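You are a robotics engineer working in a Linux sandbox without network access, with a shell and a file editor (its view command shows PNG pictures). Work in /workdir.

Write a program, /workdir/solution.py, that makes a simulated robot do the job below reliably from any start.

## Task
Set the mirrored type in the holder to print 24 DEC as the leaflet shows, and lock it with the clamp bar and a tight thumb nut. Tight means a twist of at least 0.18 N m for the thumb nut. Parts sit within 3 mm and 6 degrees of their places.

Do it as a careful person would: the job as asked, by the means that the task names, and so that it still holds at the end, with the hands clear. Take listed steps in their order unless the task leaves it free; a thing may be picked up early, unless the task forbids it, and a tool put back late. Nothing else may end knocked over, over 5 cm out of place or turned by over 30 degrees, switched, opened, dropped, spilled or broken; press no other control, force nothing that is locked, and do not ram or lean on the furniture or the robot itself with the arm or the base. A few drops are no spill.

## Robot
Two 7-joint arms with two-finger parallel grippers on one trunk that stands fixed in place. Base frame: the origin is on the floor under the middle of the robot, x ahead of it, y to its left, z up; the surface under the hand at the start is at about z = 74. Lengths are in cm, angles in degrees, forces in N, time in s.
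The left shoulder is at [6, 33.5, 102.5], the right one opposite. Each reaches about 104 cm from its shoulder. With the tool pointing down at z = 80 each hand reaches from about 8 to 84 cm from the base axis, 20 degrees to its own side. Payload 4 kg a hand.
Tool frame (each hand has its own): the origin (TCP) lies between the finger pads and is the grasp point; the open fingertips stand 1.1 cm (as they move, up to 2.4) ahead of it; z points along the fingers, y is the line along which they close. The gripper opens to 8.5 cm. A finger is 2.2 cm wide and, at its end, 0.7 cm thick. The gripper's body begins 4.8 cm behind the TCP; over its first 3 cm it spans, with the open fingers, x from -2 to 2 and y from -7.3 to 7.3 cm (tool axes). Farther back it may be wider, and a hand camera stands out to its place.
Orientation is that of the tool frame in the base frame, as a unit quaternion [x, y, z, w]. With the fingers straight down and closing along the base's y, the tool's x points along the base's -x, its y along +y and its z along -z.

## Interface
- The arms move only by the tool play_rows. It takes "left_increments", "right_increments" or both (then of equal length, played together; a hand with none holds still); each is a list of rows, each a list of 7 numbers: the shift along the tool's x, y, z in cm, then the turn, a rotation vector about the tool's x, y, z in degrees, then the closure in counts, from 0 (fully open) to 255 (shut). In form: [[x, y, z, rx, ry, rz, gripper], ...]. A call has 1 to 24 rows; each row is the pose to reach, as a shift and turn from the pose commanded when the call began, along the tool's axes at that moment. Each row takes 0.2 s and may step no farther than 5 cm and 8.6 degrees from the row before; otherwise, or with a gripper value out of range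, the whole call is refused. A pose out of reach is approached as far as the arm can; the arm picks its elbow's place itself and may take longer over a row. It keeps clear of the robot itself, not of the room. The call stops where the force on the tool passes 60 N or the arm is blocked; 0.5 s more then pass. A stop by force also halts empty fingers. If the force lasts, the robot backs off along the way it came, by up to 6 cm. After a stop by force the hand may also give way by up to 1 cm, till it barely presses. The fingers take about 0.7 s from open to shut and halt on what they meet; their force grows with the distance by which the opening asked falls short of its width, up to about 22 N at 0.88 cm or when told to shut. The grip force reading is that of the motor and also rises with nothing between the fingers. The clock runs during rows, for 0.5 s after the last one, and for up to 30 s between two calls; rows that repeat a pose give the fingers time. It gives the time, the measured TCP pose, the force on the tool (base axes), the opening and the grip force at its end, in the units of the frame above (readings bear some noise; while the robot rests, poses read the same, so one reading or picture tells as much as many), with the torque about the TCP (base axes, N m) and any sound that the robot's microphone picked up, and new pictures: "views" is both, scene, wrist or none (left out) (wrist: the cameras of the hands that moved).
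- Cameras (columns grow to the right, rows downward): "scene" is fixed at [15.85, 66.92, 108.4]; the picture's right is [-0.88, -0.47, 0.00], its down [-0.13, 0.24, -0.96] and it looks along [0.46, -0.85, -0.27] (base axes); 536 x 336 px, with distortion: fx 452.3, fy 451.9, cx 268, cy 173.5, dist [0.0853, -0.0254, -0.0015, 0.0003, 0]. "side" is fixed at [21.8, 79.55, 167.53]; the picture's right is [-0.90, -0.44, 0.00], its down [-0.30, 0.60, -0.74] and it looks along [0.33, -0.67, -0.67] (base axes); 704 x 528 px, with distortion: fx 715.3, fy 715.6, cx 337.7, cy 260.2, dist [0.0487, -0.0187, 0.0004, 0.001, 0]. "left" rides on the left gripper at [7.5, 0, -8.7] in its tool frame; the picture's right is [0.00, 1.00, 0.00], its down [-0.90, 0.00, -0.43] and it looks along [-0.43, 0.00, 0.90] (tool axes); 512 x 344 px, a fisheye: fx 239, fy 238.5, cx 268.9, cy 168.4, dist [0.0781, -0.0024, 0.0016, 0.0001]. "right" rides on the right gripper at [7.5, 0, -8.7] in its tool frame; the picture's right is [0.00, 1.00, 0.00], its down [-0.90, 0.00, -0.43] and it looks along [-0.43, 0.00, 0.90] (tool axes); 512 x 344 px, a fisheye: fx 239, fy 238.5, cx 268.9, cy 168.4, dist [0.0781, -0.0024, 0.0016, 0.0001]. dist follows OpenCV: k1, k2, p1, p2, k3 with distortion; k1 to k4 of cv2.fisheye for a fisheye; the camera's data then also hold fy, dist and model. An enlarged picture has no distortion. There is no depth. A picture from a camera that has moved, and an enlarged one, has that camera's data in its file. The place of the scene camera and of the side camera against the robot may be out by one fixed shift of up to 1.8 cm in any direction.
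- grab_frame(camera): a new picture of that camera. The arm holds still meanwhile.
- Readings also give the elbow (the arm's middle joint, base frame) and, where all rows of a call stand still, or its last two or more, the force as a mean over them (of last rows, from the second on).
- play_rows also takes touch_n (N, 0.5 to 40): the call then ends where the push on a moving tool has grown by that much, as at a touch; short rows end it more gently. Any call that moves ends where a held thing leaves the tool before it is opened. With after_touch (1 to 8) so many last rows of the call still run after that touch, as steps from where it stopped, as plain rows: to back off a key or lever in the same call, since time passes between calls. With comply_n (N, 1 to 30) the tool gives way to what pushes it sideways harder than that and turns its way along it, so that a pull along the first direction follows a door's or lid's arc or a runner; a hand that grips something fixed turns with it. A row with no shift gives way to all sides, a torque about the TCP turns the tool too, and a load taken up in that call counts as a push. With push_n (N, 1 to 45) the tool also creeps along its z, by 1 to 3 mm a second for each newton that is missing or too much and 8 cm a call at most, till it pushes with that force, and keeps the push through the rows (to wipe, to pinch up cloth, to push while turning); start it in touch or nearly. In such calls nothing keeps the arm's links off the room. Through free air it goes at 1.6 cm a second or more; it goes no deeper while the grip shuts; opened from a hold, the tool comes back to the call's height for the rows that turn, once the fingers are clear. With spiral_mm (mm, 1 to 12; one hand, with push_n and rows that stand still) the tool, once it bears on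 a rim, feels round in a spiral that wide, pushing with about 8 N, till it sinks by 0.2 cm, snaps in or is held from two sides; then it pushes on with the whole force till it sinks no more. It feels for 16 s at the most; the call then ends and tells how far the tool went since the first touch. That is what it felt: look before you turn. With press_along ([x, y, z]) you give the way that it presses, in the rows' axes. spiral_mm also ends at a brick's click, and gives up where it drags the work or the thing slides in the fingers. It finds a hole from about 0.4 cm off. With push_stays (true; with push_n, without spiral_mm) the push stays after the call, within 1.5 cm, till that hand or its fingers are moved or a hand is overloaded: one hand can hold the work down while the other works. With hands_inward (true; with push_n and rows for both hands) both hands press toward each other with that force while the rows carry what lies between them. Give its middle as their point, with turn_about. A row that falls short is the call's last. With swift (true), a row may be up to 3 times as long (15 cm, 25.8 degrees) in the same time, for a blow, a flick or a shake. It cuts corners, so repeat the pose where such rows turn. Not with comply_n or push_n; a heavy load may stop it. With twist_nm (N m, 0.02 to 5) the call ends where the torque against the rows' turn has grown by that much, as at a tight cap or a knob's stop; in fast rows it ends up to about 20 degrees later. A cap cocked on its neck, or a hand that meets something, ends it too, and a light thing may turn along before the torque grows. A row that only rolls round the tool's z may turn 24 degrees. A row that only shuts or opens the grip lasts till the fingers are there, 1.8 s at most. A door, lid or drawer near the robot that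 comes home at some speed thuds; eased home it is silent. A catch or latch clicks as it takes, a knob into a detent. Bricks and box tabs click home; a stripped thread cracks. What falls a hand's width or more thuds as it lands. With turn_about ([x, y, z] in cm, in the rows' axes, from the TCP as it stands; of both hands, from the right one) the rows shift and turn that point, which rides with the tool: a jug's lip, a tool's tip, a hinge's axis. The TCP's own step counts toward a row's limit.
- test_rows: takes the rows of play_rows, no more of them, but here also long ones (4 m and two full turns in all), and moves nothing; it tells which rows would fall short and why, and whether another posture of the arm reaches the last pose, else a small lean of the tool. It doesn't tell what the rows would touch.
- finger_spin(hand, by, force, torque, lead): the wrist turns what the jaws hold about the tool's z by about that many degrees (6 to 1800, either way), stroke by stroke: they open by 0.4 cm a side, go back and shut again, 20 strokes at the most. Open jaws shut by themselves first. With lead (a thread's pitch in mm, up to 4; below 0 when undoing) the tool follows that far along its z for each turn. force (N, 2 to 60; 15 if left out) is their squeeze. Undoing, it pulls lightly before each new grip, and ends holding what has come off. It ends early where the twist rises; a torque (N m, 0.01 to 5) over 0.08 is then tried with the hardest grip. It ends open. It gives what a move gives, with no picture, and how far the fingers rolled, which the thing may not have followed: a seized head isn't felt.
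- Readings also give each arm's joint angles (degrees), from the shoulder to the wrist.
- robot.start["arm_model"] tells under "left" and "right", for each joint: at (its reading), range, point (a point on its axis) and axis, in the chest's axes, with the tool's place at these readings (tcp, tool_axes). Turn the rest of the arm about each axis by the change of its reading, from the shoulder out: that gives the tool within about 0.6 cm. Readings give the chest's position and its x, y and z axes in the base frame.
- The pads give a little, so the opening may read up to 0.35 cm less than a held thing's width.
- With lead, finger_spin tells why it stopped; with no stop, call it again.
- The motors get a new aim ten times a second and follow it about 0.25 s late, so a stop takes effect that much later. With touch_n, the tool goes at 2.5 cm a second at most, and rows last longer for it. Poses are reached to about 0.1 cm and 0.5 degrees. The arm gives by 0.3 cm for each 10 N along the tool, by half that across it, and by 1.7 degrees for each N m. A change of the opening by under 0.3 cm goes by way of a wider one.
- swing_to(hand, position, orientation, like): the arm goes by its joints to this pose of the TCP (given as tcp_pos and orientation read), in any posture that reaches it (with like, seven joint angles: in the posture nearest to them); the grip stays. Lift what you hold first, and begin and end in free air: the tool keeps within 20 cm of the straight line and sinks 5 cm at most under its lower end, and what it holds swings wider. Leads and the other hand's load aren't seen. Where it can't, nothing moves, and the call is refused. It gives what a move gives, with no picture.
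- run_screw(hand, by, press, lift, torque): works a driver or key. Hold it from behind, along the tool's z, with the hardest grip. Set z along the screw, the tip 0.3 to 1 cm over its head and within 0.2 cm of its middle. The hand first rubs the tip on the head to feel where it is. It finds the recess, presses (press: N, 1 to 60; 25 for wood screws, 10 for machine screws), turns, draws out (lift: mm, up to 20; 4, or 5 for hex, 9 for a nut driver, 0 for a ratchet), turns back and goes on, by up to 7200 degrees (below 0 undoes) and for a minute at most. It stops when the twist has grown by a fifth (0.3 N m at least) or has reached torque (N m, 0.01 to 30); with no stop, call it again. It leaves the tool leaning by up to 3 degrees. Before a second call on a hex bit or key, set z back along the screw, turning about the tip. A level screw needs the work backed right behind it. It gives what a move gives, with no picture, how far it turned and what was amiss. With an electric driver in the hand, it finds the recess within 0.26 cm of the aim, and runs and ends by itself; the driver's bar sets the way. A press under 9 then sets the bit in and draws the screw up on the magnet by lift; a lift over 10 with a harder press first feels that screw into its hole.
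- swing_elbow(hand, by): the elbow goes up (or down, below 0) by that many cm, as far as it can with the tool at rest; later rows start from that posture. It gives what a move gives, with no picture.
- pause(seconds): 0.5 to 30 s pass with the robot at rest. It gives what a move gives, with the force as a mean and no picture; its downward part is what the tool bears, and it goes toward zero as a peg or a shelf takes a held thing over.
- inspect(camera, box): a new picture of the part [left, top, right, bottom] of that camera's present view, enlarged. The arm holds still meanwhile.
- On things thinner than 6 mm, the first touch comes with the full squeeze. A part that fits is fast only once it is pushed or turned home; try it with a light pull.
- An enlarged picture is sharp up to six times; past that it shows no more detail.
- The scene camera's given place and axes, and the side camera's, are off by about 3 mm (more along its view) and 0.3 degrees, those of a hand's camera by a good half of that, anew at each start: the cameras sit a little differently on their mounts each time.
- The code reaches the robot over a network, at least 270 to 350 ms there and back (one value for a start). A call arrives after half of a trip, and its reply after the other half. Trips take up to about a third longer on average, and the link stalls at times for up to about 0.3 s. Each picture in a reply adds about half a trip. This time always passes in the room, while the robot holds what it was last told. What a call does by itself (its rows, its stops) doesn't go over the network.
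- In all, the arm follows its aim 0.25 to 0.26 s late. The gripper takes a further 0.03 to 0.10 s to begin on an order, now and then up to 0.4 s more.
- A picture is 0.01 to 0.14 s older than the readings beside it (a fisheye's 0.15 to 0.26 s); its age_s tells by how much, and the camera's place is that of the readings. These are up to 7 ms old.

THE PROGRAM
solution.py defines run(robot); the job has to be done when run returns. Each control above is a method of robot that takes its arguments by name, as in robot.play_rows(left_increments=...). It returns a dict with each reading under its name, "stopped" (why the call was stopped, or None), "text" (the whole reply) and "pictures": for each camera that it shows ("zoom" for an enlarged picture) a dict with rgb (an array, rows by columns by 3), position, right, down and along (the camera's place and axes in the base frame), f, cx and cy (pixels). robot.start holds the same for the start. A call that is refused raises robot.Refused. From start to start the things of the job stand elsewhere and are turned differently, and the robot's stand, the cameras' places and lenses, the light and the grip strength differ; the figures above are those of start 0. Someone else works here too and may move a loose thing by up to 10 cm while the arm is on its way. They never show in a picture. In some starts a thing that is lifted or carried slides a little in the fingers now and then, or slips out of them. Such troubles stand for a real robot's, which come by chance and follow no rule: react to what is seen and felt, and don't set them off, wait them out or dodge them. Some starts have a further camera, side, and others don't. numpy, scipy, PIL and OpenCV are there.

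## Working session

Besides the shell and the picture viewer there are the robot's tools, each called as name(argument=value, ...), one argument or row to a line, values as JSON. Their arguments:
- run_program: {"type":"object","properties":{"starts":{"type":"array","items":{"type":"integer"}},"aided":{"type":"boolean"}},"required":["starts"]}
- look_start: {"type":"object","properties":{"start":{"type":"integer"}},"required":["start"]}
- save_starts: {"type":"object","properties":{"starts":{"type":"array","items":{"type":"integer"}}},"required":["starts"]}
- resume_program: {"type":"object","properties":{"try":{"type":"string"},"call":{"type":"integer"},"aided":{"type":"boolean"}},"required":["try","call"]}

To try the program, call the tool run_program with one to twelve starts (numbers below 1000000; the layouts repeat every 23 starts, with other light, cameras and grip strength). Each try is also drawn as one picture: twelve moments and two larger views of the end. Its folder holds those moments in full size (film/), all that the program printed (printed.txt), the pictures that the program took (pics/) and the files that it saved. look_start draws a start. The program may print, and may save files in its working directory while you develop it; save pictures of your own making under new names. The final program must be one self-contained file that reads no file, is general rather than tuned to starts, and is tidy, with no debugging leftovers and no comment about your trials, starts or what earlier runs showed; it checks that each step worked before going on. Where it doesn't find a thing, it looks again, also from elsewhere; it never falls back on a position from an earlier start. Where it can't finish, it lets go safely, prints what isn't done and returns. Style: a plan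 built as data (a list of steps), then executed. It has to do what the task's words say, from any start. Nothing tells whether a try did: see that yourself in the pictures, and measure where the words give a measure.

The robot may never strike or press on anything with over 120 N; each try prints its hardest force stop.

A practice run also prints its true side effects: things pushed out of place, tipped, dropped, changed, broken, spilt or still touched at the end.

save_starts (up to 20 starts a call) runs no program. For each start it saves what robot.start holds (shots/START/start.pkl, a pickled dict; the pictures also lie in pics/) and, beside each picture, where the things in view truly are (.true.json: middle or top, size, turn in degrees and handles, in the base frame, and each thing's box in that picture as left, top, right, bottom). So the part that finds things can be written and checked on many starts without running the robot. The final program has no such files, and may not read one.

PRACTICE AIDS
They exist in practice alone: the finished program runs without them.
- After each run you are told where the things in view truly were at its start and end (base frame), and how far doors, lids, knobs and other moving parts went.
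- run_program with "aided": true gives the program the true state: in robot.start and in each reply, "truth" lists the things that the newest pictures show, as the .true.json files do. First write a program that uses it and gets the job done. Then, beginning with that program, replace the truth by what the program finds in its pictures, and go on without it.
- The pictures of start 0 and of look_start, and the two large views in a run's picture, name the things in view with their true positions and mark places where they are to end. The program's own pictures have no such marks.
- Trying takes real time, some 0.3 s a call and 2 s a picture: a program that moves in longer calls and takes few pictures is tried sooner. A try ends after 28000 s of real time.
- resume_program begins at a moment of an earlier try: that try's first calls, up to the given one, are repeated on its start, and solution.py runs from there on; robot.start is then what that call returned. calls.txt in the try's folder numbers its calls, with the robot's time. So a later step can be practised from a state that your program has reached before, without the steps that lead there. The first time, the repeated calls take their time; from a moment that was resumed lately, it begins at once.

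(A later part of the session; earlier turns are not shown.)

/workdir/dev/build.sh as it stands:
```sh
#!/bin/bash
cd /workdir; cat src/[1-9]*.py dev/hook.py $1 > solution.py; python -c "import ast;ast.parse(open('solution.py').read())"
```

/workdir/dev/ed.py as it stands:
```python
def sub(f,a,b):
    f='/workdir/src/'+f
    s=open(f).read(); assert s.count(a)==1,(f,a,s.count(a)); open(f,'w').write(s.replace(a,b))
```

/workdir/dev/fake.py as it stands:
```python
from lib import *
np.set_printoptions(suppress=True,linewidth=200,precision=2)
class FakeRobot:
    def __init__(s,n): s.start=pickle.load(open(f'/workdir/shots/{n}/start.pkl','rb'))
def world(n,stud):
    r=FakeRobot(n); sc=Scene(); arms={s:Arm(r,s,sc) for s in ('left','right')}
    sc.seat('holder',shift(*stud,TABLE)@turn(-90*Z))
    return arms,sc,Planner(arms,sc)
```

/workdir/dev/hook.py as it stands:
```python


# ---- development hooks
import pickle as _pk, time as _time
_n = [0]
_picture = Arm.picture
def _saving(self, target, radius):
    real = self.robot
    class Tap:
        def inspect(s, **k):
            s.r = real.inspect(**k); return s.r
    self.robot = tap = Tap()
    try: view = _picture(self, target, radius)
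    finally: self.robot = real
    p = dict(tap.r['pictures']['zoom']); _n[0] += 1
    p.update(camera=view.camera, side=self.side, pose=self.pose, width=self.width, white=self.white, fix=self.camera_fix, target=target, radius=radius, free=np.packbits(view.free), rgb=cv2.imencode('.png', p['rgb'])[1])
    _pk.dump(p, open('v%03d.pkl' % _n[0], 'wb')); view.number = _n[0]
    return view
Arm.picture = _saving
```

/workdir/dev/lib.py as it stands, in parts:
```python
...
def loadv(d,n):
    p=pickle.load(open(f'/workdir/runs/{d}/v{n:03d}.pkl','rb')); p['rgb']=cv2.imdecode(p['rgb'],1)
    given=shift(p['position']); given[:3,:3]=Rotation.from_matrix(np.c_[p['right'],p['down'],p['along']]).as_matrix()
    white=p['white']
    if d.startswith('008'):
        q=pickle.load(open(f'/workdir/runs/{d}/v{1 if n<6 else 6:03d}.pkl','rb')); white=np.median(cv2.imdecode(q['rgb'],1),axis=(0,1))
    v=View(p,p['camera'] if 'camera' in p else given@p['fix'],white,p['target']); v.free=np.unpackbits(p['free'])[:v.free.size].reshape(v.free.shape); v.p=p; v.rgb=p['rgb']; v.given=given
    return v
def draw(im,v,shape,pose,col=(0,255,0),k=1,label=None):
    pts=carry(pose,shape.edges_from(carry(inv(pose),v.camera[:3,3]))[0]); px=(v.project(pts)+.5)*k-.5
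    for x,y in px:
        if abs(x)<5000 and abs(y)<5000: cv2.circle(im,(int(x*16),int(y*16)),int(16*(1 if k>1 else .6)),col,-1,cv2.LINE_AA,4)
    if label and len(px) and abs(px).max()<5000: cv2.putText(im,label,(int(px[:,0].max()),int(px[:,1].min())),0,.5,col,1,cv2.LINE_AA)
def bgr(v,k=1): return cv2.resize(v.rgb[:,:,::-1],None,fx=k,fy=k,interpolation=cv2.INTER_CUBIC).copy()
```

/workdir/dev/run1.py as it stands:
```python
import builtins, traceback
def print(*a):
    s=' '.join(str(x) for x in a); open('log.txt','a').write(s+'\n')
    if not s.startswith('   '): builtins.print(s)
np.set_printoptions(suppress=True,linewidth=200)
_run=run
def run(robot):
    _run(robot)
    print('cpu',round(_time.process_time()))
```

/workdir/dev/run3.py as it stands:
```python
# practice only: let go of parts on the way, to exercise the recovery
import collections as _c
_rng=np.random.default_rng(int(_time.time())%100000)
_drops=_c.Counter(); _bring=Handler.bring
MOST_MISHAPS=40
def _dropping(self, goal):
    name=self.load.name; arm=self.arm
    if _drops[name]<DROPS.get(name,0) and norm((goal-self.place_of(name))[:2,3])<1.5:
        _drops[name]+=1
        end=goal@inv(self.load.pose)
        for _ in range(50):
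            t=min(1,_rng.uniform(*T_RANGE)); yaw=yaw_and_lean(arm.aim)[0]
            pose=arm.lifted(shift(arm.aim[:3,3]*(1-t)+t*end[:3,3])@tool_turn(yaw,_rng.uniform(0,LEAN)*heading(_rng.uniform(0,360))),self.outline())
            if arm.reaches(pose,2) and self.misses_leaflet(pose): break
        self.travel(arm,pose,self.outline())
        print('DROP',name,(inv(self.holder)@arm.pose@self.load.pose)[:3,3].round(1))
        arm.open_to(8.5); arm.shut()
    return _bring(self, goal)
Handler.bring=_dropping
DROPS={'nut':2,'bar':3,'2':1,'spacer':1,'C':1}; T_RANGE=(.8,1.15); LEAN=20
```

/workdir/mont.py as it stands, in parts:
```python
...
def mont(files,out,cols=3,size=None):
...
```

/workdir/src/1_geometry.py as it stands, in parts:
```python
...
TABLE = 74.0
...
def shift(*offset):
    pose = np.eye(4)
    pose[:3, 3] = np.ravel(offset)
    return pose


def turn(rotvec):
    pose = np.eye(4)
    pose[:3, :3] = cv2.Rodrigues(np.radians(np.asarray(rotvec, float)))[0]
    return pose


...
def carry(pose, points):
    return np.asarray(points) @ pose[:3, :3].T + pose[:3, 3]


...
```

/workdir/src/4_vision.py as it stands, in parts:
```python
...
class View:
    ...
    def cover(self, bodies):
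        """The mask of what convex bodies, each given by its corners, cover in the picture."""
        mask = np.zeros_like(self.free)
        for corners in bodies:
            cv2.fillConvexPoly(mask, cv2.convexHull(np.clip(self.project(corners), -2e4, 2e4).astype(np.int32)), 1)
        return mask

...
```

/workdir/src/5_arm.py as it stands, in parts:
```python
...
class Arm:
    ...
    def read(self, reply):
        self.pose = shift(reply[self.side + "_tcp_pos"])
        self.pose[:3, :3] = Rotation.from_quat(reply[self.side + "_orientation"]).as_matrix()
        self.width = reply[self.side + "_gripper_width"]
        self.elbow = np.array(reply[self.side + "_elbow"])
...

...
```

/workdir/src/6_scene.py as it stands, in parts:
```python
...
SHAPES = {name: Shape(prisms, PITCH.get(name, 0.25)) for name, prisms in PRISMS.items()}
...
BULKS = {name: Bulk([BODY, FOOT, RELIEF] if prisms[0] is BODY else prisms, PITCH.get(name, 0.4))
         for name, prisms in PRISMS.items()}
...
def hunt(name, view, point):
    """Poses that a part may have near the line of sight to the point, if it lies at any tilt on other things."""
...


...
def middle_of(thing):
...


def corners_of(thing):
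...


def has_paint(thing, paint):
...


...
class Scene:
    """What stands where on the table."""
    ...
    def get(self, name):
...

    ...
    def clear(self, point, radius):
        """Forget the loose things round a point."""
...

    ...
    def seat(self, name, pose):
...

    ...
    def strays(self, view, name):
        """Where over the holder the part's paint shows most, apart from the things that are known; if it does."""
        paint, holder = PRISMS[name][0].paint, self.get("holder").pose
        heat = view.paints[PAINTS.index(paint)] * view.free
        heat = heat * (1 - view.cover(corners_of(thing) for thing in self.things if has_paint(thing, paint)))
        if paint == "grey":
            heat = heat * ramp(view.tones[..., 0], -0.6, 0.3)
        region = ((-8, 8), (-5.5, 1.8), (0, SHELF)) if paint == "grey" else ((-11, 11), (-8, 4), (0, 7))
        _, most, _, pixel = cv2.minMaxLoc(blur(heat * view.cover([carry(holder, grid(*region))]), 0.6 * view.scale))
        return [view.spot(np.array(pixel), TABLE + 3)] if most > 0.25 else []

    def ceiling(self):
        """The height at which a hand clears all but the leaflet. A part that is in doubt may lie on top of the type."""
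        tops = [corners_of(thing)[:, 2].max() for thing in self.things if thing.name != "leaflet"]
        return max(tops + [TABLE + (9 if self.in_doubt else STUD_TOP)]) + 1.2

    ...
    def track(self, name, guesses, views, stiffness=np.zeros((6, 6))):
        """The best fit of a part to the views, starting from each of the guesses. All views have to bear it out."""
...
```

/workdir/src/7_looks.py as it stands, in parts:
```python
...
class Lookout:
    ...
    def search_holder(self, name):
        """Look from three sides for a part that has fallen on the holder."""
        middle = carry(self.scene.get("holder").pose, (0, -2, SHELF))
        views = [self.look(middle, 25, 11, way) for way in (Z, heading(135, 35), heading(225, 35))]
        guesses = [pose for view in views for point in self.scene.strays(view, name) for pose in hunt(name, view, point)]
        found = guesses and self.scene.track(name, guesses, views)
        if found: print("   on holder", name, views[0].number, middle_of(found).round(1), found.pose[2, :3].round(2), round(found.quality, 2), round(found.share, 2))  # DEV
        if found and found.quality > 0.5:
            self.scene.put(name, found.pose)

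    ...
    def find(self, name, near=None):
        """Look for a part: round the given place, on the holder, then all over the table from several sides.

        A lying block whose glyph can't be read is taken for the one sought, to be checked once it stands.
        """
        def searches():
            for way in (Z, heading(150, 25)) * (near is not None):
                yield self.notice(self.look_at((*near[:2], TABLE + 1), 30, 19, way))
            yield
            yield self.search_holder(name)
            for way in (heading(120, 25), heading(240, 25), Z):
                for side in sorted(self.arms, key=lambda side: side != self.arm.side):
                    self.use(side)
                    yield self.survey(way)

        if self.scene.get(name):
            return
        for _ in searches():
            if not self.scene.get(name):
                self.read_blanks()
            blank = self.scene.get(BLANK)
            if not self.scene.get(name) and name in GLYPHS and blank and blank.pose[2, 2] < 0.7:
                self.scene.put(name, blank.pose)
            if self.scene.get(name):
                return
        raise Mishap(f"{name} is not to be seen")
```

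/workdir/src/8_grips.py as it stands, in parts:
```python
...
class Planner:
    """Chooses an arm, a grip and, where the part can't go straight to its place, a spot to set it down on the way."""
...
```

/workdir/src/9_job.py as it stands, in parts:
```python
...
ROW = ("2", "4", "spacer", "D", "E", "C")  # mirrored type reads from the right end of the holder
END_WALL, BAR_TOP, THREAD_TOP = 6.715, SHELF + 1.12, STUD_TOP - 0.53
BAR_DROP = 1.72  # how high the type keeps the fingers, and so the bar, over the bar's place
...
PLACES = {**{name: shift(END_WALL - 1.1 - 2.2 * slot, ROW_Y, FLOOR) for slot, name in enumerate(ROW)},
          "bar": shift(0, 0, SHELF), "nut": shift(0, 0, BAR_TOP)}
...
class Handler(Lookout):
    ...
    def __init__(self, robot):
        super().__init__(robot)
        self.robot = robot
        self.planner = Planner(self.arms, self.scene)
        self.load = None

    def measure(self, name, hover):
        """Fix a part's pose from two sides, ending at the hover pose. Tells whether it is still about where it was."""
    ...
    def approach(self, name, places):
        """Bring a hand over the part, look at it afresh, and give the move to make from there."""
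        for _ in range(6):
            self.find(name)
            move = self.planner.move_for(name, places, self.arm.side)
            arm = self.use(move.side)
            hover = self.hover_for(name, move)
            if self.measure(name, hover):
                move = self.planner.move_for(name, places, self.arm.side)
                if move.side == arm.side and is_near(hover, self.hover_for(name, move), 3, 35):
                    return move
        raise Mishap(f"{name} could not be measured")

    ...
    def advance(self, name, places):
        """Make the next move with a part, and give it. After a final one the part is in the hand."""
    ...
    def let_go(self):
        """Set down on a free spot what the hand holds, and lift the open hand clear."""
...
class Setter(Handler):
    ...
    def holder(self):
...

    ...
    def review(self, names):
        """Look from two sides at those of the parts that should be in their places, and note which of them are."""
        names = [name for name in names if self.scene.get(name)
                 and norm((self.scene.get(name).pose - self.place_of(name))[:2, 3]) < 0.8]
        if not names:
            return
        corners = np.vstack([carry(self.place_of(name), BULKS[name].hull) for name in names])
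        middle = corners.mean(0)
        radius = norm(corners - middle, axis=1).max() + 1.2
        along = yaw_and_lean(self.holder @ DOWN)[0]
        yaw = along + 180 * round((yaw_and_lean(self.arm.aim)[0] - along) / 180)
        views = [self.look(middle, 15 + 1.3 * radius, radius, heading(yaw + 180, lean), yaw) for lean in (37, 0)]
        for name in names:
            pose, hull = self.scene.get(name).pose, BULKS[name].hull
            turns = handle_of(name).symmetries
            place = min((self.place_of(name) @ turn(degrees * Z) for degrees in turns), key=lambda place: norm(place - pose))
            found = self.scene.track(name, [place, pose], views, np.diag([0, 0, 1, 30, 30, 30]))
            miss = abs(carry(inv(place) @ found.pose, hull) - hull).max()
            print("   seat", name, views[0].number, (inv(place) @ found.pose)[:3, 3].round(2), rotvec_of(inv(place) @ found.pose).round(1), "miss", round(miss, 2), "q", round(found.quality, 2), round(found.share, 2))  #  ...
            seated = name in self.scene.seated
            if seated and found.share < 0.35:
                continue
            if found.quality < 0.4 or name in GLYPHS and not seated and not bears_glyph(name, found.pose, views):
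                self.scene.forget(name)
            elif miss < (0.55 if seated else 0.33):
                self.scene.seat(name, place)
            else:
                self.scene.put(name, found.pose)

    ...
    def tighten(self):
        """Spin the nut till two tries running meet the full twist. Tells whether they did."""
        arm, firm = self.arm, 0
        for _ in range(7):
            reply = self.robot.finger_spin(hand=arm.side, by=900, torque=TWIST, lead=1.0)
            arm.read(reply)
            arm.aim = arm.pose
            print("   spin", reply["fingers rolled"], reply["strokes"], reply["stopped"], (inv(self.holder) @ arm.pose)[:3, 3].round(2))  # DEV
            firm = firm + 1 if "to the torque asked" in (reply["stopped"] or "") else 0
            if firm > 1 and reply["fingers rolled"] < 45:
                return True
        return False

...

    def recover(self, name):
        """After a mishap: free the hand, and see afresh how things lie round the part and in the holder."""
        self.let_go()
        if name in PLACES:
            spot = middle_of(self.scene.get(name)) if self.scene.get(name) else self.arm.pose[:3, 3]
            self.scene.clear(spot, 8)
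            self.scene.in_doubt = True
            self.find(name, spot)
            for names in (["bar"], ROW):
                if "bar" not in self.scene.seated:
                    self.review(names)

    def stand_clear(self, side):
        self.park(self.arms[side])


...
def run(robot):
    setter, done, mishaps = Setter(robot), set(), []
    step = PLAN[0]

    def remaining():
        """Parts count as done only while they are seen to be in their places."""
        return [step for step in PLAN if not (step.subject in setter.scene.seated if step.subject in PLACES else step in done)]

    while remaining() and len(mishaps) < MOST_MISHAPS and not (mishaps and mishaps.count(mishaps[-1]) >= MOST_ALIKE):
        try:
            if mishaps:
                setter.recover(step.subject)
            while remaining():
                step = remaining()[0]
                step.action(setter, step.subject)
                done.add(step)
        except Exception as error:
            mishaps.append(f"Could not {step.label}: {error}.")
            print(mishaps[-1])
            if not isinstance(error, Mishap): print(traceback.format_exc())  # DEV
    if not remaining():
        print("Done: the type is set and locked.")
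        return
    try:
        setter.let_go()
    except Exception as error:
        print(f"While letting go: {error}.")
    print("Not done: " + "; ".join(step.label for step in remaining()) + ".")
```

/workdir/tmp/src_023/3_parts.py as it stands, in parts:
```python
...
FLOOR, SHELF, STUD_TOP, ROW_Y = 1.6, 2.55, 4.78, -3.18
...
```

```bash
cd /workdir; for s in 47; do echo == $s; grep -v -e glyph -e settle -e feed -e firm/ -e 'in hand' -e shut runs/026_start$s/log.txt | cut -c1-150 | awk '/DROP bar/{f++} f>=3' | head -90; done
```

```text
== 47
DROP bar [ 2.1 -0.3  6. ]
Could not lay on the clamp bar: bar slipped out of the fingers.
   seen 161 bar [64.2  9.5 74.6] 0.59 1.0
   seat 2 162 [0.01 0.04 0.01] [0.  0.  0.1] miss 0.05 q 0.15 0.48
   seat 4 162 [-0.02 -0.05 -0.02] [-0.  -0.1 -0. ] miss 0.05 q 0.05 0.58
   seat spacer 162 [-0.02 -0.02 -0.  ] [-0.   0.   0.1] miss 0.02 q 0.26 1.0
   seat D 162 [ 0.02  0.05 -0.02] [0.3 0.  0.1] miss 0.05 q 0.77 0.58
   seat E 162 [-0.   -0.   -0.01] [0.3 0.  0. ] miss 0.02 q 0.75 0.54
   seat C 162 [-0.02 -0.01 -0.02] [ 0.3  0.1 -0. ] miss 0.03 q 0.69 1.0
   on holder 2 164 [58.9  6.7 76.9] [-0.07  0.04 -1.  ] 0.38 0.94
   seen 168 unread block [59.   5.4 77.2] 0.39 0.56
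   seen 170 bar [63.5  9.  77.1] 0.47 1.0
   seen 173 unread block [58.7  7.  76.9] 0.19 1.0
   seen 174 N [57.9  7.9 78.3] 0.26 1.0
   seen 176 unread block [59.   7.4 76.7] 0.52 0.55
   seen 177 unread block [58.8  6.8 77. ] 0.83 0.65
   seen 179 unread block [ 78.5 -59.4  75.4] 0.06 0.93
   seen 181 unread block [ 69.1 -64.5  75.4] 0.06 1.0
   seen 182 unread block [ 42.  -57.5  75.1] 0.07 0.88
   seen 184 2 [58.9  6.8 77.1] 0.91 1.0
   seat 2 185 [ 0.01  0.07 -0.02] [ 0.8 -0.3  0.2] miss 0.08 q 0.34 1.0
   measure C 187 [58.75 17.91 77.05] moved [-0.06  0.09 -0.05] [ 0.  0. -0.] q 0.91 0.57
   measure C 190 [58.8  17.9  77.04] moved [ 0.04 -0.01 -0.01] [ 0.  0. -0.] q 0.94 0.56
   pick C left stage tool [-0.25  0.    3.69] lean 0 cost 2 open 3.5999999999999996 yaw 90 [ 55.  47.  47. -73.] 0.5
   measure E 194 [58.76 15.69 77.09] moved [-0.05  0.08 -0.01] [0. 0. 0.] q 0.95 0.54
   pick E left stage tool [-0.25  0.    3.69] lean 0 cost 2 open 4.4 yaw 90 [ 55.  49.  49. -71.] 0.5
   seen 200 unread block [57.4  7.5 76.9] 0.14 0.51
   poor 0.53
   measure D 198 [58.79 13.5  77.08] moved [-0.02  0.08 -0.02] [ 1.  0. -0.] q 0.53 1.0
   pick D left stage tool [0.   0.   3.69] lean 0 cost 0 open 3.0 yaw 90 [ 56.  49.  49. -69.] 0.5
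   on holder 2 203 [58.8  6.7 76.8] [-0.09 -0.03 -1.  ] 0.35 0.88
   seen 207 unread block [58.   4.8 77.1] 0.11 0.26
   seen 208 unread block [58.8  4.5 77.2] 0.31 0.47
   seen 209 unread block [56.2  8.2 76.7] 0.46 0.18
   seen 211 bar [63.7  8.3 77.1] 0.5 1.0
   seen 214 unread block [58.1  7.4 77.8] 0.23 1.0
   seen 215 A [58.4  6.7 77.3] 0.2 1.0
   seen 217 unread block [59.   7.4 76.7] 0.6 0.54
   seen 218 unread block [58.8  7.3 76.7] 0.77 0.62
   seen 220 unread block [ 77.5 -58.1  75.4] 0.06 0.98
   seen 222 unread block [ 69.9 -64.5  75.4] 0.07 1.0
   seen 223 unread block [ 41.9 -57.5  75.1] 0.08 0.87
   seen 225 unread block [57.3  8.4 77.2] 0.21 1.0
   seen 225 unread block [57.8  5.7 76.7] 0.07 0.98
   seen 225 unread block [57.4  7.3 76.9] 0.06 1.0
   seen 227 unread block [58.9  7.1 77.3] 0.53 1.0
   seen 228 unread block [81.7 -9.3 75.6] 0.59 0.62
   seen 229 spacer [58.   0.8 75.1] 0.34 1.0
   seen 231 unread block [84.4 -6.1 75.1] 0.26 1.0
   seen 233 5 [55.2 -6.8 76.1] 0.77 1.0
   seen 234 unread block [ 50.3 -58.1  75.4] 0.05 0.87
   seen 236 2 [58.2  5.5 78. ] 0.43 1.0
   seen 237 unread block [58.3  8.5 77.5] 0.32 1.0
   seen 238 bar [66.5 12.5 74.6] 0.4 1.0
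   seen 239 spacer [56.4  1.  75.1] 0.3 1.0
   seen 240 C [58.5  6.8 77.5] 0.39 1.0
   seen 241 unread block [83.6 -9.1 75.8] 0.48 1.0
   seen 243 2 [58.8  6.9 77.1] 0.8 1.0
   seen 244 spacer [57.9  3.2 75.6] 0.5 1.0
   seen 248 4 [58.2  8.9 78.4] 0.33 1.0
   seen 249 spacer [57.   3.2 75.5] 0.51 1.0
   seen 252 unread block [57.8  7.8 76.9] 0.21 1.0
   measure 2 250 [58.82  6.87 77.11] moved [-0.01 -0.05  0.01] [-0. -3.  0.] q 0.74 1.0
   pick 2 left final tool [0.   0.   3.69] lean 0 cost 0 open 3.5999999999999996 yaw 90 [ 59.  53.  53. -63.] 0.5
Could not set the 2 in the holder: the fingers met something on their way to 2.
   seen 255 2 [58.8  6.9 77.1] 0.65 1.0
   seen 256 bar [63.8  7.8 75.9] 0.57 1.0
   seat 2 257 [-0.06  0.03  0.  ] [0.2 0.1 0.1] miss 0.06 q 0.81 0.97
   on holder 4 260 [57.8  7.8 78.5] [-0.3  -0.63 -0.72] 0.16 0.92
   seen 270 unread block [ 69.5 -66.8  75.1] 0.06 1.0
   seen 271 unread block [ 42.  -57.5  75.1] 0.06 0.87
   seen 274 unread block [81.8 -9.3 75.6] 0.59 0.59
   seen 275 spacer [58.   0.8 75.1] 0.34 1.0
   seen 277 unread block [84.  -5.9 75.1] 0.29 1.0
   seen 279 unread block [ 50.5 -58.3  75.1] 0.05 0.89
   seen 281 unread block [58.3  8.5 77.5] 0.35 1.0
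   seen 282 spacer [56.3  0.6 75.9] 0.31 1.0
   seen 284 bar [64.5  8.8 75.9] 0.46 1.0
   seen 288 unread block [58.3  7.5 77.6] 0.33 1.0
   seen 289 bar [64.6 10.4 74.6] 0.29 1.0
   seen 290 spacer [56.9  3.2 75.5] 0.51 1.0
   seen 292 bar [63.8 10.6 75.9] 0.58 1.0
   seen 296 unread block [58.5  7.6 76.9] 0.32 0.92
   seen 297 bar [64.1  9.2 74.5] 0.46 1.0
   seen 298 unread block [58.   8.7 77.2] 0.5 0.98
   seen 299 unread block [58.2  7.8 76.9] 0.32 1.0
   seen 299 bar [65.   9.1 77.1] 0.69 0.54
   seen 302 unread block [ 43.7 -58.9  75.4] 0.07 1.0
   seen 303 unread block [ 70.1 -59.1  75.3] 0.04 1.0
   seen 305 unread block [ 47.7 -61.1  75.3] 0.05 1.0
```

```bash
cd /workdir && for s in 53; do echo == $s; grep -v -e glyph -e settle -e feed -e firm/ -e 'in hand' -e shut runs/026_start$s/log.txt | cut -c1-150 | awk '/DROP bar/{f++} f>=1' | grep -v -E 'seat.*miss 0\.[01].* q 0\.[6-9]' | head -130; done
```

```text
== 53
DROP bar [-2.7  0.2  6.8]
Could not lay on the clamp bar: bar slipped out of the fingers.
   seen 151 bar [65.5  6.4 74.6] 0.67 1.0
   seat E 152 [-0.16  0.02 -0.01] [0.  0.  0.1] miss 0.17 q 0.42 1.0
   seat C 152 [-0.2  -0.03 -0.02] [ 0.  -0.1 -0. ] miss 0.21 q 0.51 0.58
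   seat E 154 [-0.17  0.   -0.  ] [0.  0.  0.2] miss 0.18 q 0.42 1.0
   seat C 154 [-0.21 -0.04 -0.02] [-0.  -0.1 -0. ] miss 0.21 q 0.51 0.6
   measure bar 156 [65.61  6.22 76.97] moved [ 0.07 -0.2   2.42] [-2. 21.  1.] q 0.88 1.0
   measure bar 159 [65.63  6.23 76.95] moved [ 0.02  0.01 -0.03] [ 1.  2. -0.] q 0.84 1.0
   pick bar left final tool [0.59 0.   2.82] lean 16 cost 2 open 5.779999999999999 yaw -179 [70. 82. 82. 23.] 0.5
DROP bar [ 0.3 -0.7  6.2]
Could not lay on the clamp bar: bar slipped out of the fingers.
   seen 163 bar [64.9 -0.9 74.5] 0.61 1.0
   seat 2 164 [0.04 0.05 0.  ] [-0.2  0.   0.2] miss 0.07 q 0.33 0.91
   seat 4 164 [0.01 0.01 0.  ] [-0.  -0.   0.1] miss 0.02 q 0.14 1.0
   seat spacer 164 [-0.07 -0.06  0.01] [0. 0. 0.] miss 0.07 q 0.14 1.0
   seat D 164 [-0.26  0.02  0.  ] [ 0.1 -0.   0. ] miss 0.26 q 0.22 1.0
   seat E 164 [-0.16  0.03 -0.02] [-0.1  0.   0.1] miss 0.16 q 0.42 1.0
   seat C 164 [-0.2   0.01 -0.02] [ 0. -0. -0.] miss 0.2 q 0.52 1.0
   on holder 2 166 [58.7 -3.  77.1] [-0.02 -0.01  1.  ] 0.44 0.96
   seen 170 unread block [58.8  6.  76.7] 0.49 0.83
   seen 171 bar [64.7 -1.7 75.9] 0.51 1.0
   seen 172 unread block [59.2  4.6 78. ] 0.64 0.52
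   seen 176 5 [57.8  5.1 78.3] 0.28 1.0
   seen 177 4 [58.8 -3.2 77.7] 0.19 0.96
   seen 178 N [57.8 -1.6 78.3] 0.31 1.0
   seen 180 D [58.8  3.9 77.3] 0.71 1.0
   seen 181 4 [58.8 -1.3 77.3] 0.42 1.0
   seen 182 2 [58.8 -2.7 77.3] 0.66 1.0
   seen 186 4 [58.2 -1.  78.4] 0.66 1.0
   seen 187 spacer [56.8 -6.8 75.6] 0.45 1.0
   seat 4 190 [ 0.   -0.01 -0.  ] [-0. -0.  0.] miss 0.01 q 0.2 1.0
   measure C 192 [58.76  8.05 77.09] moved [-0.02  0.17 -0.01] [-0. -0.  0.] q 0.88 0.93
   measure C 195 [58.76  8.04 77.04] moved [ 0.01 -0.01 -0.05] [ 0.  0. -0.] q 0.88 0.9
   pick C right stage tool [0.   0.   3.69] lean 0 cost 0 open 3.5999999999999996 yaw -90 [67. 69. 69. 51.] 0.5
   seen 201 unread block [58.7 -3.4 76.7] 0.2 1.0
   poor 0.02
   measure E 199 [58.62  4.62 80.51] moved [-0.14 -1.06  3.41] [75. 75. 65.] q 0.21 1.0
   seen 204 unread block [58.4 -2.8 77.1] 0.12 1.0
   seen 205 E [47.  -2.3 75.5] 0.73 1.0
   seen 206 5 [ 54.7 -17.2  76.1] 0.82 1.0
   measure E 207 [46.99 -2.36 75.43] moved [ 0.02 -0.03 -0.07] [ 0.  1. -0.] q 0.92 0.55
   pick E right stage tool [0.5  0.   3.69] lean 0 cost 4 open 4.4 yaw -90 [51. 41. 41. 53.] 0.5
   seen 213 4 [58.8 -1.1 77.3] 0.3 1.0
   measure D 211 [58.8   3.56 77.09] moved [ 0.02 -0.33 -0.24] [  1. -14.  -1.] q 0.88 1.0
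   pick D right stage tool [0.   0.   3.69] lean 0 cost 0 open 3.0 yaw -90 [65. 63. 63. 55.] 0.5
   on holder 4 216 [58.8 -0.6 77. ] [0.01 0.01 1.  ] 0.59 0.99
   measure 4 219 [58.79 -0.66 77.09] moved [ 0.02 -0.03  0.05] [-0.  1. -0.] q 0.86 1.0
   pick 4 right final tool [-0.25  0.    3.69] lean 0 cost 2 open 4.4 yaw -88 [62. 59. 59. 60.] 0.5
Could not set the 4 in the holder: the fingers met something on their way to 4.
   seen 223 4 [58.8 -0.7 77.1] 0.95 1.0
   seen 224 bar [67.1 -1.4 74.5] 0.65 1.0
   seen 225 spacer [ 44.1 -11.3  75.5] 0.58 1.0
   seen 226 spacer [58.2 -6.4 75.6] 0.47 1.0
   seat 4 227 [-0.27  0.   -0.05] [-0.3  0.4  1.8] miss 0.33 q 0.86 1.0
   on holder spacer 229 [61.4  4.3 80.1] [-0.49 -0.2   0.85] 0.14 1.0
   seen 236 unread block [ 70.5 -68.5  75.1] 0.11 1.0
   seen 237 spacer [ 44.  -12.1  75.1] 0.48 1.0
   seen 250 spacer [ 44.  -11.   75.1] 0.62 1.0
   seen 251 spacer [56.3 -8.  75.1] 0.27 1.0
   seen 253 spacer [58.7 -6.6 75.6] 0.45 1.0
   seen 255 unread block [ 86.1 -19.9  75.6] 0.34 1.0
   seen 256 spacer [ 44.1 -11.2  75.2] 0.71 1.0
   measure spacer 259 [ 44.01 -11.16  75.09] moved [-0.07  0.05 -0.11] [ 1. -1.  1.] q 0.76 1.0
   measure spacer 262 [ 44.03 -11.15  75.13] moved [0.02 0.01 0.04] [ 0. -0.  0.] q 0.71 1.0
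   pick spacer right stage tool [0.5  0.   3.69] lean 0 cost 4 open 4.4 yaw 91 [  44.   32.   32. -119.] 0.5
   measure spacer 266 [ 46.99 -14.98  75.09] moved [-0.04  0.02 -0.1 ] [-0.  0. -0.] q 0.66 1.0
   pick spacer right final tool [-0.25  0.    3.69] lean 0 cost 2 open 4.4 yaw 91 [  45.   34.   34. -114.] 0.5
   measure D 273 [43.96 -8.86 75.51] moved [-0.02  0.15  0.04] [-0. -0. -1.] q 0.88 1.0
   pick D right final tool [-0.25  0.    3.69] lean 0 cost 2 open 4.4 yaw 91 [  46.   34.   34. -123.] 0.5
   measure E 280 [47.04  9.14 75.48] moved [-0.07  0.08  0.03] [-0. -0.  0.] q 0.89 1.0
   pick E right final tool [-0.25  0.    3.69] lean 0 cost 2 open 4.4 yaw 90 [  60.   54.   54. -137.] 0.5
   measure C 287 [46.93 -0.04 75.45] moved [-0.02  0.06 -0.01] [ 0. -0. -0.] q 0.88 1.0
   pick C right final tool [-0.25  0.    3.69] lean 0 cost 2 open 4.4 yaw 90 [  53.   45.   45. -130.] 0.5
   measure bar 297 [67.18 -1.42 76.34] moved [ 0.1  -0.01  1.79] [  3. -15.   1.] q 0.93 0.9
   pick bar right final tool [0.59 0.   2.82] lean 16 cost 2 open 5.779999999999999 yaw 165 [ 71.  80.  80. -43.] 0.5
DROP bar [ 0.6 -0.8  7.7]
Could not lay on the clamp bar: bar slipped out of the fingers.
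   seen 301 bar [66.8 -0.5 75.9] 0.59 0.98
   seen 307 bar [65.7 -0.1 75.9] 0.58 1.0
   poor 0.52
   measure bar 306 [66.05 -1.69 76.77] moved [-0.77 -1.22  0.88] [-84. -14.  15.] q 0.91 1.0
   measure bar 309 [66.07 -1.68 76.87] moved [0.02 0.   0.1 ] [-1. -0.  0.] q 0.91 1.0
   pick bar right final tool [0.61 0.   2.68] lean 16 cost 6 open 5.779999999999999 yaw 163 [ 71.  85.  85. -45.] 0.5
   measure nut 315 [ 61.59 -33.01  75.33] moved [ 0.29 -0.22 -0.18] [17. -1.  1.] q 0.8 1.0
   pick nut right final tool [0.   0.   3.53] lean 0 cost 0 open 4.7 yaw -33 [ 56.  48.  48. 145.] 0.5
DROP nut [-0.2  0.1  5.9]
Could not tighten the thumb nut: nut slipped out of the fingers.
   seen 319 nut [61.3  7.3 79.3] 0.7 1.0
   measure nut 320 [61.29  7.33 78.96] moved [-0.02  0.   -0.34] [ 1.  2. 10.] q 0.74 1.0
   measure nut 323 [61.39  7.39 78.9 ] moved [ 0.1   0.07 -0.06] [ 1. -1.  1.] q 0.69 0.85
   pick nut right stage tool [ 1.39  0.   -0.35] lean 150 cost 24 open 4.7 yaw 3 [ 55.  29.  20. 101.] 0.5
Could not tighten the thumb nut: nut slipped out of the fingers.
   seen 327 nut [44.6  2.4 75.2] 0.77 1.0
   measure nut 328 [44.64  2.4  75.22] moved [0.01 0.01 0.02] [-0.  0. -0.] q 0.77 1.0
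   measure nut 331 [44.62  2.39 75.19] moved [-0.02 -0.01 -0.03] [ 0. -0.  0.] q 0.77 1.0
   measure nut 334 [44.59  2.39 75.37] moved [-0.03  0.    0.18] [ 1. -0.  0.] q 0.76 1.0
   pick nut right final tool [0.41 0.   3.47] lean 16 cost 0 open 4.7 yaw 124 [  62.   82.   49. -141.] 0.5
DROP nut [-0.2  0.8  6.1]
Could not tighten the thumb nut: nut slipped out of the fingers.
   seen 338 nut [67.7  5.  75.4] 0.74 1.0
   measure nut 339 [67.82  5.08 75.41] moved [0.08 0.04 0.05] [-1.  0. -0.] q 0.8 1.0
   measure nut 342 [67.81  5.09 75.42] moved [-0.01  0.01  0.02] [-0. -0.  0.] q 0.76 1.0
   pick nut left stage tool [-1.96  0.    0.09] lean 135 cost 24 open 4.7 yaw 70 [  70.   84.   46. -117.] 0.5
   measure nut 346 [47.02 -0.04 75.38] moved [-0.08 -0.05  0.01] [-0.  0.  0.] q 0.67 1.0
   pick nut left stage tool [1.63 0.   3.07] lean 58 cost 6 open 4.7 yaw 70 [ 61.  74.  59. -41.] 0.5
Could not tighten the thumb nut: the left arm stopped on its way: stopped in row 14 (left hand): the held thing left the tool; the commanded pose is n
   seen 350 nut [ 46.3 -11.   75.3] 0.73 1.0
   measure nut 351 [ 46.34 -11.03  75.32] moved [ 0.08 -0.02 -0.03] [ 0. -1.  1.] q 0.78 1.0
   measure nut 354 [ 46.33 -11.02  75.35] moved [-0.02  0.    0.03] [ 0. -1. -0.] q 0.69 1.0
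   pick nut right stage tool [1.63 0.13 3.07] lean 58 cost 38 open 4.7 yaw -27 [41. 38. 16. 43.] 0.5
Could not tighten the thumb nut: the right arm stopped on its way: stopped in row 9 (right hand): the held thing left the tool; the commanded pose is 
   seen 358 nut [49.4 -1.7 75.3] 0.69 1.0
   measure nut 359 [49.44 -1.73 75.36] moved [ 0.01 -0.01  0.01] [-1. -0.  0.] q 0.68 1.0
   measure nut 362 [49.44 -1.72 75.37] moved [-0.01  0.01  0.01] [1. 1. 0.] q 0.69 1.0
   pick nut left stage tool [2.1  0.   3.36] lean 58 cost 18 open 4.7 yaw -126 [58. 62. 46. 52.] 0.5
   measure nut 366 [46.92 -0.02 75.28] moved [ 0.02 -0.   -0.05] [ 0.  0. -1.] q 0.81 1.0
   pick nut left final tool [0.   0.   3.53] lean 0 cost 0 open 4.7 yaw -127 [53. 44. 44. 93.] 0.5
   measure nut 370 [61.6   2.54 79.57] moved [-0.08  0.03 -0.02] [-1. -2. -1.] q 0.79 1.0
   spin 900.0 6 None [-0.06  0.03  7.82]
   spin 900.0 6 None [-0.    0.05  7.57]
   spin 373.0 5 the twist at the wrist rose to the torque asked for [-0.    0.07  7.49]
   spin 1.0 2 the twist at the wrist rose to the torque asked for [0.02 0.07 7.5 ]
Done: the type is set and locked.
cpu 567
```

```bash
cd /workdir && for s in 48 52; do echo == $s; grep -v -e glyph -e settle -e firm/ -e ' seat ' runs/026_start$s/log.txt | cut -c1-150 | python -c "
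import sys
L=sys.stdin.read().split('\n')
for i,l in enumerate(L):
    if l.startswith('Could') and not L[i-1].startswith('DROP'): print('\n'.join(L[i-4:i+3])); print('--')
"; done; grep -B3 -A1 "nut slipped\|held thing" runs/026_start53/log.txt | grep -v -e settle | cut -c1-150 | tail -28
```

```text
== 48
   feed [  7.32 -19.85  -0.6 ] left [0.03 0.05 0.6 ] F [0.3 0.1 1.5] stopped in row 3 (right hand):
   measure 2 58 [47.   -0.06 75.48] moved [-0.01 -0.01 -0.02] [0. 0. 0.] q 0.87 1.0
   pick 2 right final tool [0.   0.   3.69] lean 0 cost 0 open 4.4 yaw -141 [53. 44. 44. -0.] 0.5
   shut 2.43 arm error [-0.06 -0.04 -0.07] [0.07 0.22 0.  ]
Could not set the 2 in the holder: 2 slipped out of the fingers.
   seen 62 2 [64.   2.2 77.5] 0.86 1.0
   seen 63 spacer [62.3 -3.1 75.2] 0.87 1.0
--
   measure spacer 95 [63.39  9.64 77.07] moved [-0.02  0.02  0.03] [-0. -0. -0.] q 0.96 1.0
   measure spacer 98 [63.38  9.63 77.03] moved [-0.   -0.01 -0.04] [0. 0. 0.] q 0.96 1.0
   pick spacer left stage tool [ 0.02 -0.87 -0.5 ] lean 155 cost 3.3918324758119525 open 4.375231118425397 yaw 20 [  63.   60.   60. -138.] 1.5
   shut 2.21 arm error [-0.04  0.03  0.02] [-0.03 -0.01  0.16]
Could not set the spacer in the holder: spacer slipped out of the fingers.
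   on holder spacer 103 [63.8  9.5 76.8] [-0.01 -0.01 -1.  ] 0.74 1.0
   measure spacer 108 [63.77  9.45 76.8 ] moved [ 0.01 -0.    0.04] [ 0.  0. -0.] q 0.9 1.0
--
== 52
   measure spacer 88 [ 73.73 -18.04  75.14] moved [-0.07 -0.07 -0.05] [ 1.  1. -0.] q 0.82 1.0
   pick spacer right stage tool [0.   0.32 3.68] lean 8 cost 0 open 4.2 yaw 173 [ 66.  58.  57. -23.] 0.5
   shut 2.21 arm error [-0.07 -0.02 -0.02] [ 0.02  0.1  -0.46]
   in hand 91 [ 0.01 -0.    0.  ] [ 0. -0. -0.] q 0.67 0.94 w 2.21
Could not set the spacer in the holder: spacer slipped out of the fingers.
   seen 93 spacer [41.5 -5.8 75.2] 0.93 1.0
   measure spacer 96 [41.51 -5.83 75.2 ] moved [0.01 0.   0.01] [ 1. -0. -0.] q 0.77 1.0
--
   feed [ 14.53 -20.64  -0.6 ] left [-0.1  -0.04  0.61] F [-0.8  0.4 -1.1] stopped in row 3 (left hand): 
   measure bar 171 [ 41.01 -12.1   74.63] moved [-0.02  0.    0.07] [-0.  0.  0.] q 0.91 1.0
   pick bar left final tool [1.2  0.   2.57] lean 0 cost 2 open 5.779999999999999 yaw 85 [ 57.  48.  48. -43.] 0.5
   shut 3.82 arm error [-0.14 -0.08  0.06] [0.35 0.08 0.47]
Could not lay on the clamp bar: bar slipped out of the fingers.
   seen 175 bar [ 41.  -12.   74.6] 0.94 1.0
   measure bar 180 [ 41.04 -12.08  74.67] moved [ 0.   -0.04  0.09] [-0.  1. -0.] q 0.9 1.0
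--
   measure bar 207 [67.4  -0.16 74.66] moved [-0.04 -0.04  0.12] [-1. -1.  0.] q 0.73 1.0
   measure bar 210 [67.42 -0.13 74.57] moved [ 0.02  0.03 -0.09] [-2.  0. -0.] q 0.83 1.0
   pick bar left final tool [1.2  0.   2.57] lean 0 cost 2 open 4.38 yaw -84 [ 69.  69.  69. 127.] 0.5
   shut 3.83 arm error [ 0.01 -0.03 -0.13] [-0.05 -0.18  0.47]
Could not lay on the clamp bar: bar slipped out of the fingers.
   seen 214 bar [67.3 -0.1 74.6] 0.93 1.0
   measure bar 219 [67.3  -0.12 74.58] moved [ 0.02  0.01 -0.03] [-4. -0. -0.] q 0.85 1.0
--
   shut 2.71 arm error [ 0.06  0.07 -0.01] [0.06 0.34 0.11]
DROP nut [-0.2  0.1  5.9]
Could not tighten the thumb nut: nut slipped out of the fingers.
   seen 319 nut [61.3  7.3 79.3] 0.7 1.0
--
   pick nut right stage tool [ 1.39  0.   -0.35] lean 150 cost 24 open 4.7 yaw 3 [ 55.  29.  20. 101.] 0.5
   shut 2.68 arm error [0.05 0.1  0.01] [0.01 0.18 0.07]
Could not tighten the thumb nut: nut slipped out of the fingers.
   seen 327 nut [44.6  2.4 75.2] 0.77 1.0
--
   shut 2.73 arm error [ 0.05 -0.    0.07] [0.08 0.07 0.  ]
DROP nut [-0.2  0.8  6.1]
Could not tighten the thumb nut: nut slipped out of the fingers.
   seen 338 nut [67.7  5.  75.4] 0.74 1.0
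--
   pick nut left stage tool [1.63 0.   3.07] lean 58 cost 6 open 4.7 yaw 70 [ 61.  74.  59. -41.] 0.5
   shut 2.71 arm error [ 0.01 -0.05  0.02] [-0.13 -0.06  1.48]
Could not tighten the thumb nut: the left arm stopped on its way: stopped in row 14 (left hand): the held thing left the tool; the commanded pose is n
   seen 350 nut [ 46.3 -11.   75.3] 0.73 1.0
--
   shut 2.73 arm error [0.01 0.02 0.06] [-0.18  0.22  0.16]
Could not tighten the thumb nut: the right arm stopped on its way: stopped in row 9 (right hand): the held thing left the tool; the commanded pose is 
   seen 358 nut [49.4 -1.7 75.3] 0.69 1.0
```

```bash
cd /workdir/dev && python - <<'E'
from ed import sub
sub('6_scene.py','''        heat = heat * (1 - view.cover(corners_of(thing) for thing in self.things if has_paint(thing, paint)))
''','''        others = [thing for thing in self.things if thing.name != name and has_paint(thing, paint)]
        heat = heat * (1 - view.cover(map(corners_of, others)))
''')
sub('6_scene.py','''        """Where over the holder the part's paint shows most, apart from the things that are known; if it does."""''',
'''        """Where over the holder the part's paint shows most, apart from other things that are known; if it does."""''')
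sub('6_scene.py','''    def ceiling(self):''','''    def is_over_holder(self, name):
        x, y, _ = carry(inv(self.get("holder").pose) @ self.get(name).pose, BULKS[name].skin).T
        return ((abs(x) < 8) & (abs(y + 1.85) < 3.7)).any()

    def ceiling(self):''')
sub('7_looks.py','''        guesses = [pose for view in views for point in self.scene.strays(view, name) for pose in hunt(name, view, point)]
        found = guesses and self.scene.track(name, guesses, views)
''','''        known = self.scene.get(name)
        found = known and self.scene.track(name, [known.pose], views)
        if not found or found.quality < 0.7:
            guesses = [pose for view in views for point in self.scene.strays(view, name) for pose in hunt(name, view, point)]
            found = guesses and self.scene.track(name, guesses, views)
''')
sub('7_looks.py','''        if self.scene.get(name):
            return
        for _ in searches():''','''        if self.scene.get(name) and near is None:
            return
        for _ in searches():''')
sub('9_job.py','''        self.robot = robot
        self.planner = Planner(self.arms, self.scene)
        self.load = None
''','''        self.planner = Planner(self.arms, self.scene)
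        self.last_part = None
        self.load = None
''')
sub('9_job.py','''reply = self.robot.finger_spin(''','''reply = arm.robot.finger_spin(''')
sub('9_job.py','''        for _ in range(6):
            self.find(name)
            move =''','''        self.last_part = name
        for _ in range(6):
            self.find(name)
            move =''')
sub('9_job.py','''                self.scene.seat(name, place)
''','''                self.scene.seat(name, place if miss < 0.15 else found.pose)
''')
s=open('/workdir/src/9_job.py').read()
a=s.index('    def recover(self, name):'); b=s.index('    def stand_clear')
s=s[:a]+'''    def recover(self):
        """After a mishap: free the hand, find the part last handled, get it off the type, and check the holder."""
        self.let_go()
        name, scene = self.last_part, self.scene
        if not name:
            return
        spot = middle_of(scene.get(name)) if scene.get(name) else self.arm.pose[:3, 3]
        scene.clear(spot, 8)
        scene.in_doubt = True
        self.find(name, spot)
        if name not in scene.seated and scene.is_over_holder(name):
            self.search_holder(name)
            if "bar" not in scene.seated and corners_of(scene.get(name))[:, 2].max() > TABLE + TYPE_TOP + 0.4:
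                self.advance(name, [])
        for names in (["bar"], ROW):
            if "bar" not in scene.seated:
                self.review(names)

'''+s[b:]
s=s.replace("setter.recover(step.subject)","setter.recover()")
s=s.replace("END_WALL, BAR_TOP, THREAD_TOP = 6.715, SHELF + 1.12, STUD_TOP - 0.53","END_WALL, TYPE_TOP, BAR_TOP, THREAD_TOP = 6.715, FLOOR + 3.0, SHELF + 1.12, STUD_TOP - 0.53")
open('/workdir/src/9_job.py','w').write(s)
E
cat > t28.py <<'E'
from fake import *
ims=[]
for name,d,ns,stud in (('bar','026_start47',(164,165,166),(61.7,12.5)),('bar','026_start47',(203,204,205),(61.7,12.5)),('bar','026_start53',(166,167,168),(61.7,2.5))):
    sc=Scene(); sc.seat('holder',shift(*stud,TABLE)@turn(-90*Z))
    for n in ROW: sc.seat(n,sc.get('holder').pose@PLACES[n])
    views=[loadv(d,n) for n in ns]
    t0=time.time(); guesses=[]
    for v,n in zip(views,ns):
        st=sc.strays(v,name); print(n,round(v.scale,1),'stray',st)
        for p in st: guesses+=hunt(name,v,p)
    t1=time.time()
    f=sc.track(name,guesses,views); print(name,len(guesses),middle_of(f),f.pose[2,:3],f.quality,f.share,corners_of(f)[:,2].max(),'t',t1-t0,time.time()-t1)
    for v in views:
        im=bgr(v,1); draw(im,v,SHAPES[name],f.pose); ims.append(im)
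mont(ims,'../tmp/a.png',3,450)
E
python t28.py
```

```text
164 20.3 stray [array([61.95,  9.67, 77.  ])]
165 20.9 stray [array([61.68,  8.9 , 77.  ])]
166 20.0 stray [array([61.44, 10.66, 77.  ])]
bar 60 [64.07  9.46 77.21] [0.41 0.   0.91] 0.7881916149853866 1.0 80.3978732814932 t 41.53739333152771 12.535048723220825
203 20.3 stray [array([62.74,  8.7 , 77.  ])]
204 17.6 stray [array([61.68,  8.44, 77.  ])]
205 20.1 stray [array([62.52,  9.77, 77.  ])]
bar 60 [64.45  9.11 77.01] [-0.39 -0.02  0.92] 0.7808191687677715 1.0 80.08343766749647 t 42.409433364868164 14.417808771133423
166 20.5 stray [array([61.28,  0.43, 77.  ])]
167 17.7 stray [array([62.51, -0.21, 77.  ])]
168 20.3 stray [array([62.28,  1.74, 77.  ])]
bar 53 [64.87 -0.65 77.37] [ 0.38 -0.25  0.89] 0.6808629017903506 1.0 80.83348062919417 t 41.11386775970459 9.60936450958252
```

View /workdir/tmp/a.png

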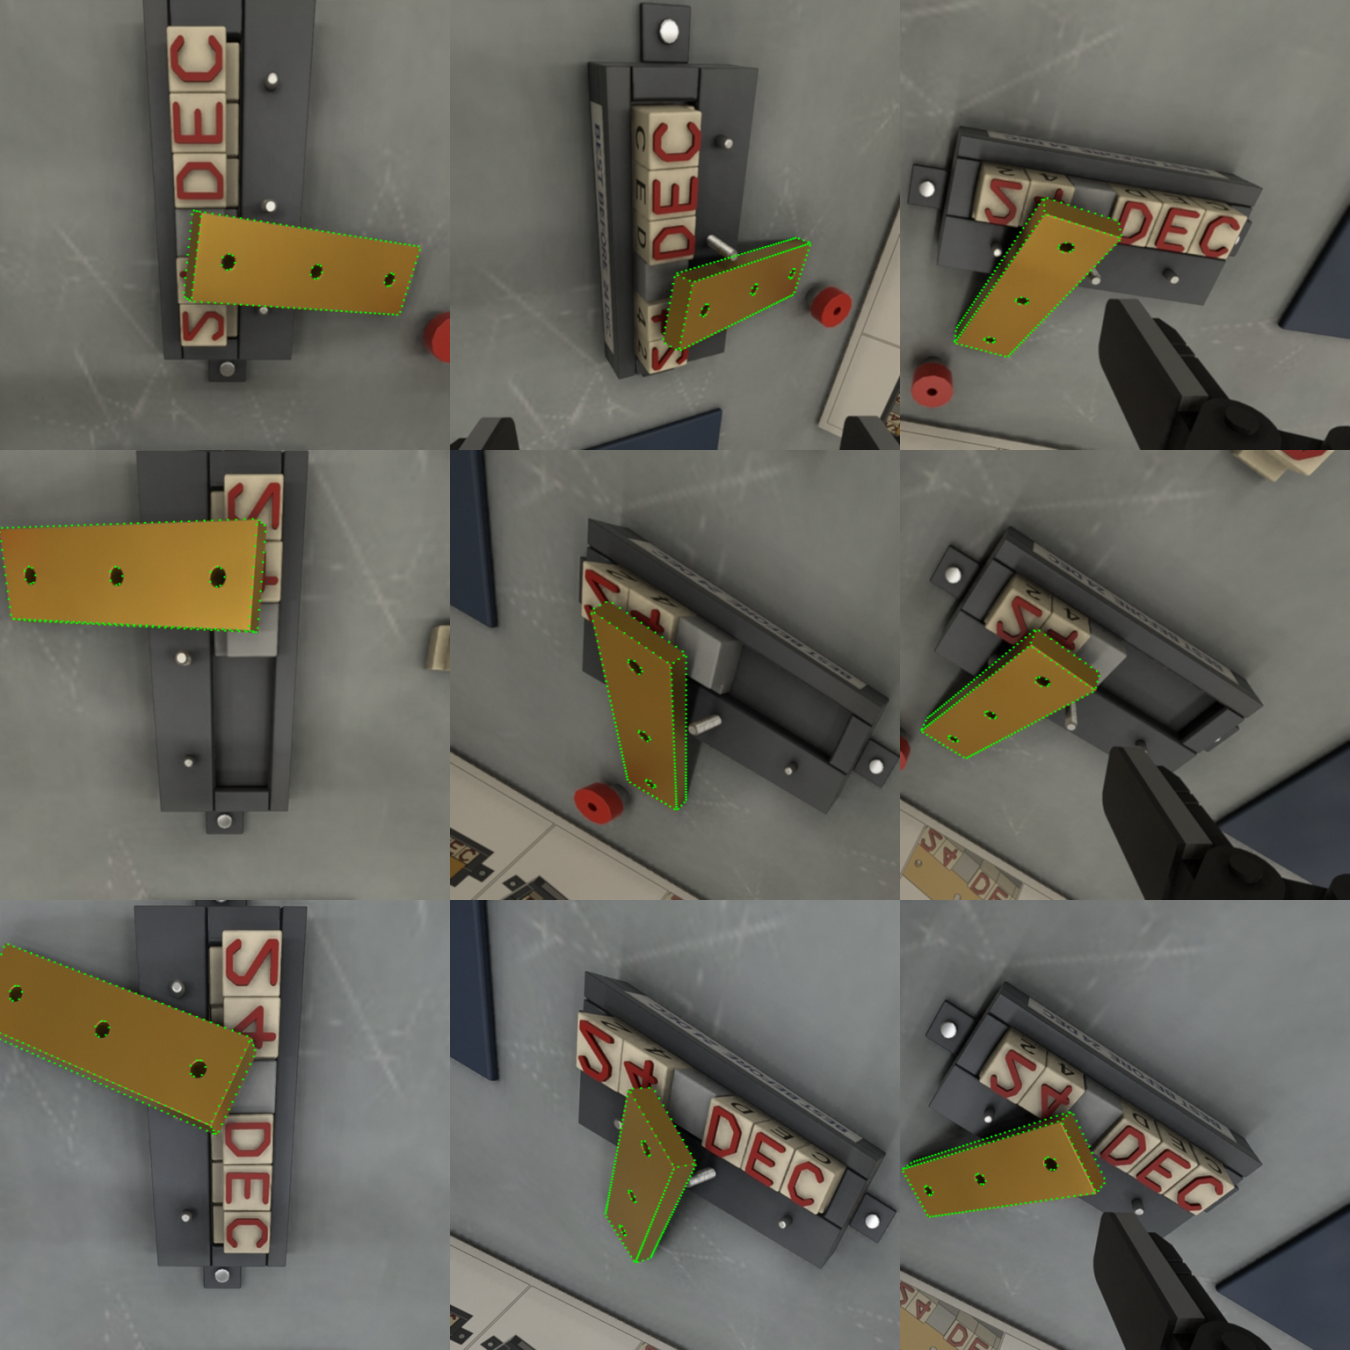

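```bash
cd /workdir; sed -i "s/^DROPS=.*/DROPS={'nut':2,'bar':4,'E':1}; T_RANGE=(.75,1.05); LEAN=20/" dev/run3.py; dev/build.sh "dev/run1.py dev/run3.py"
```

```text
(no output)
```

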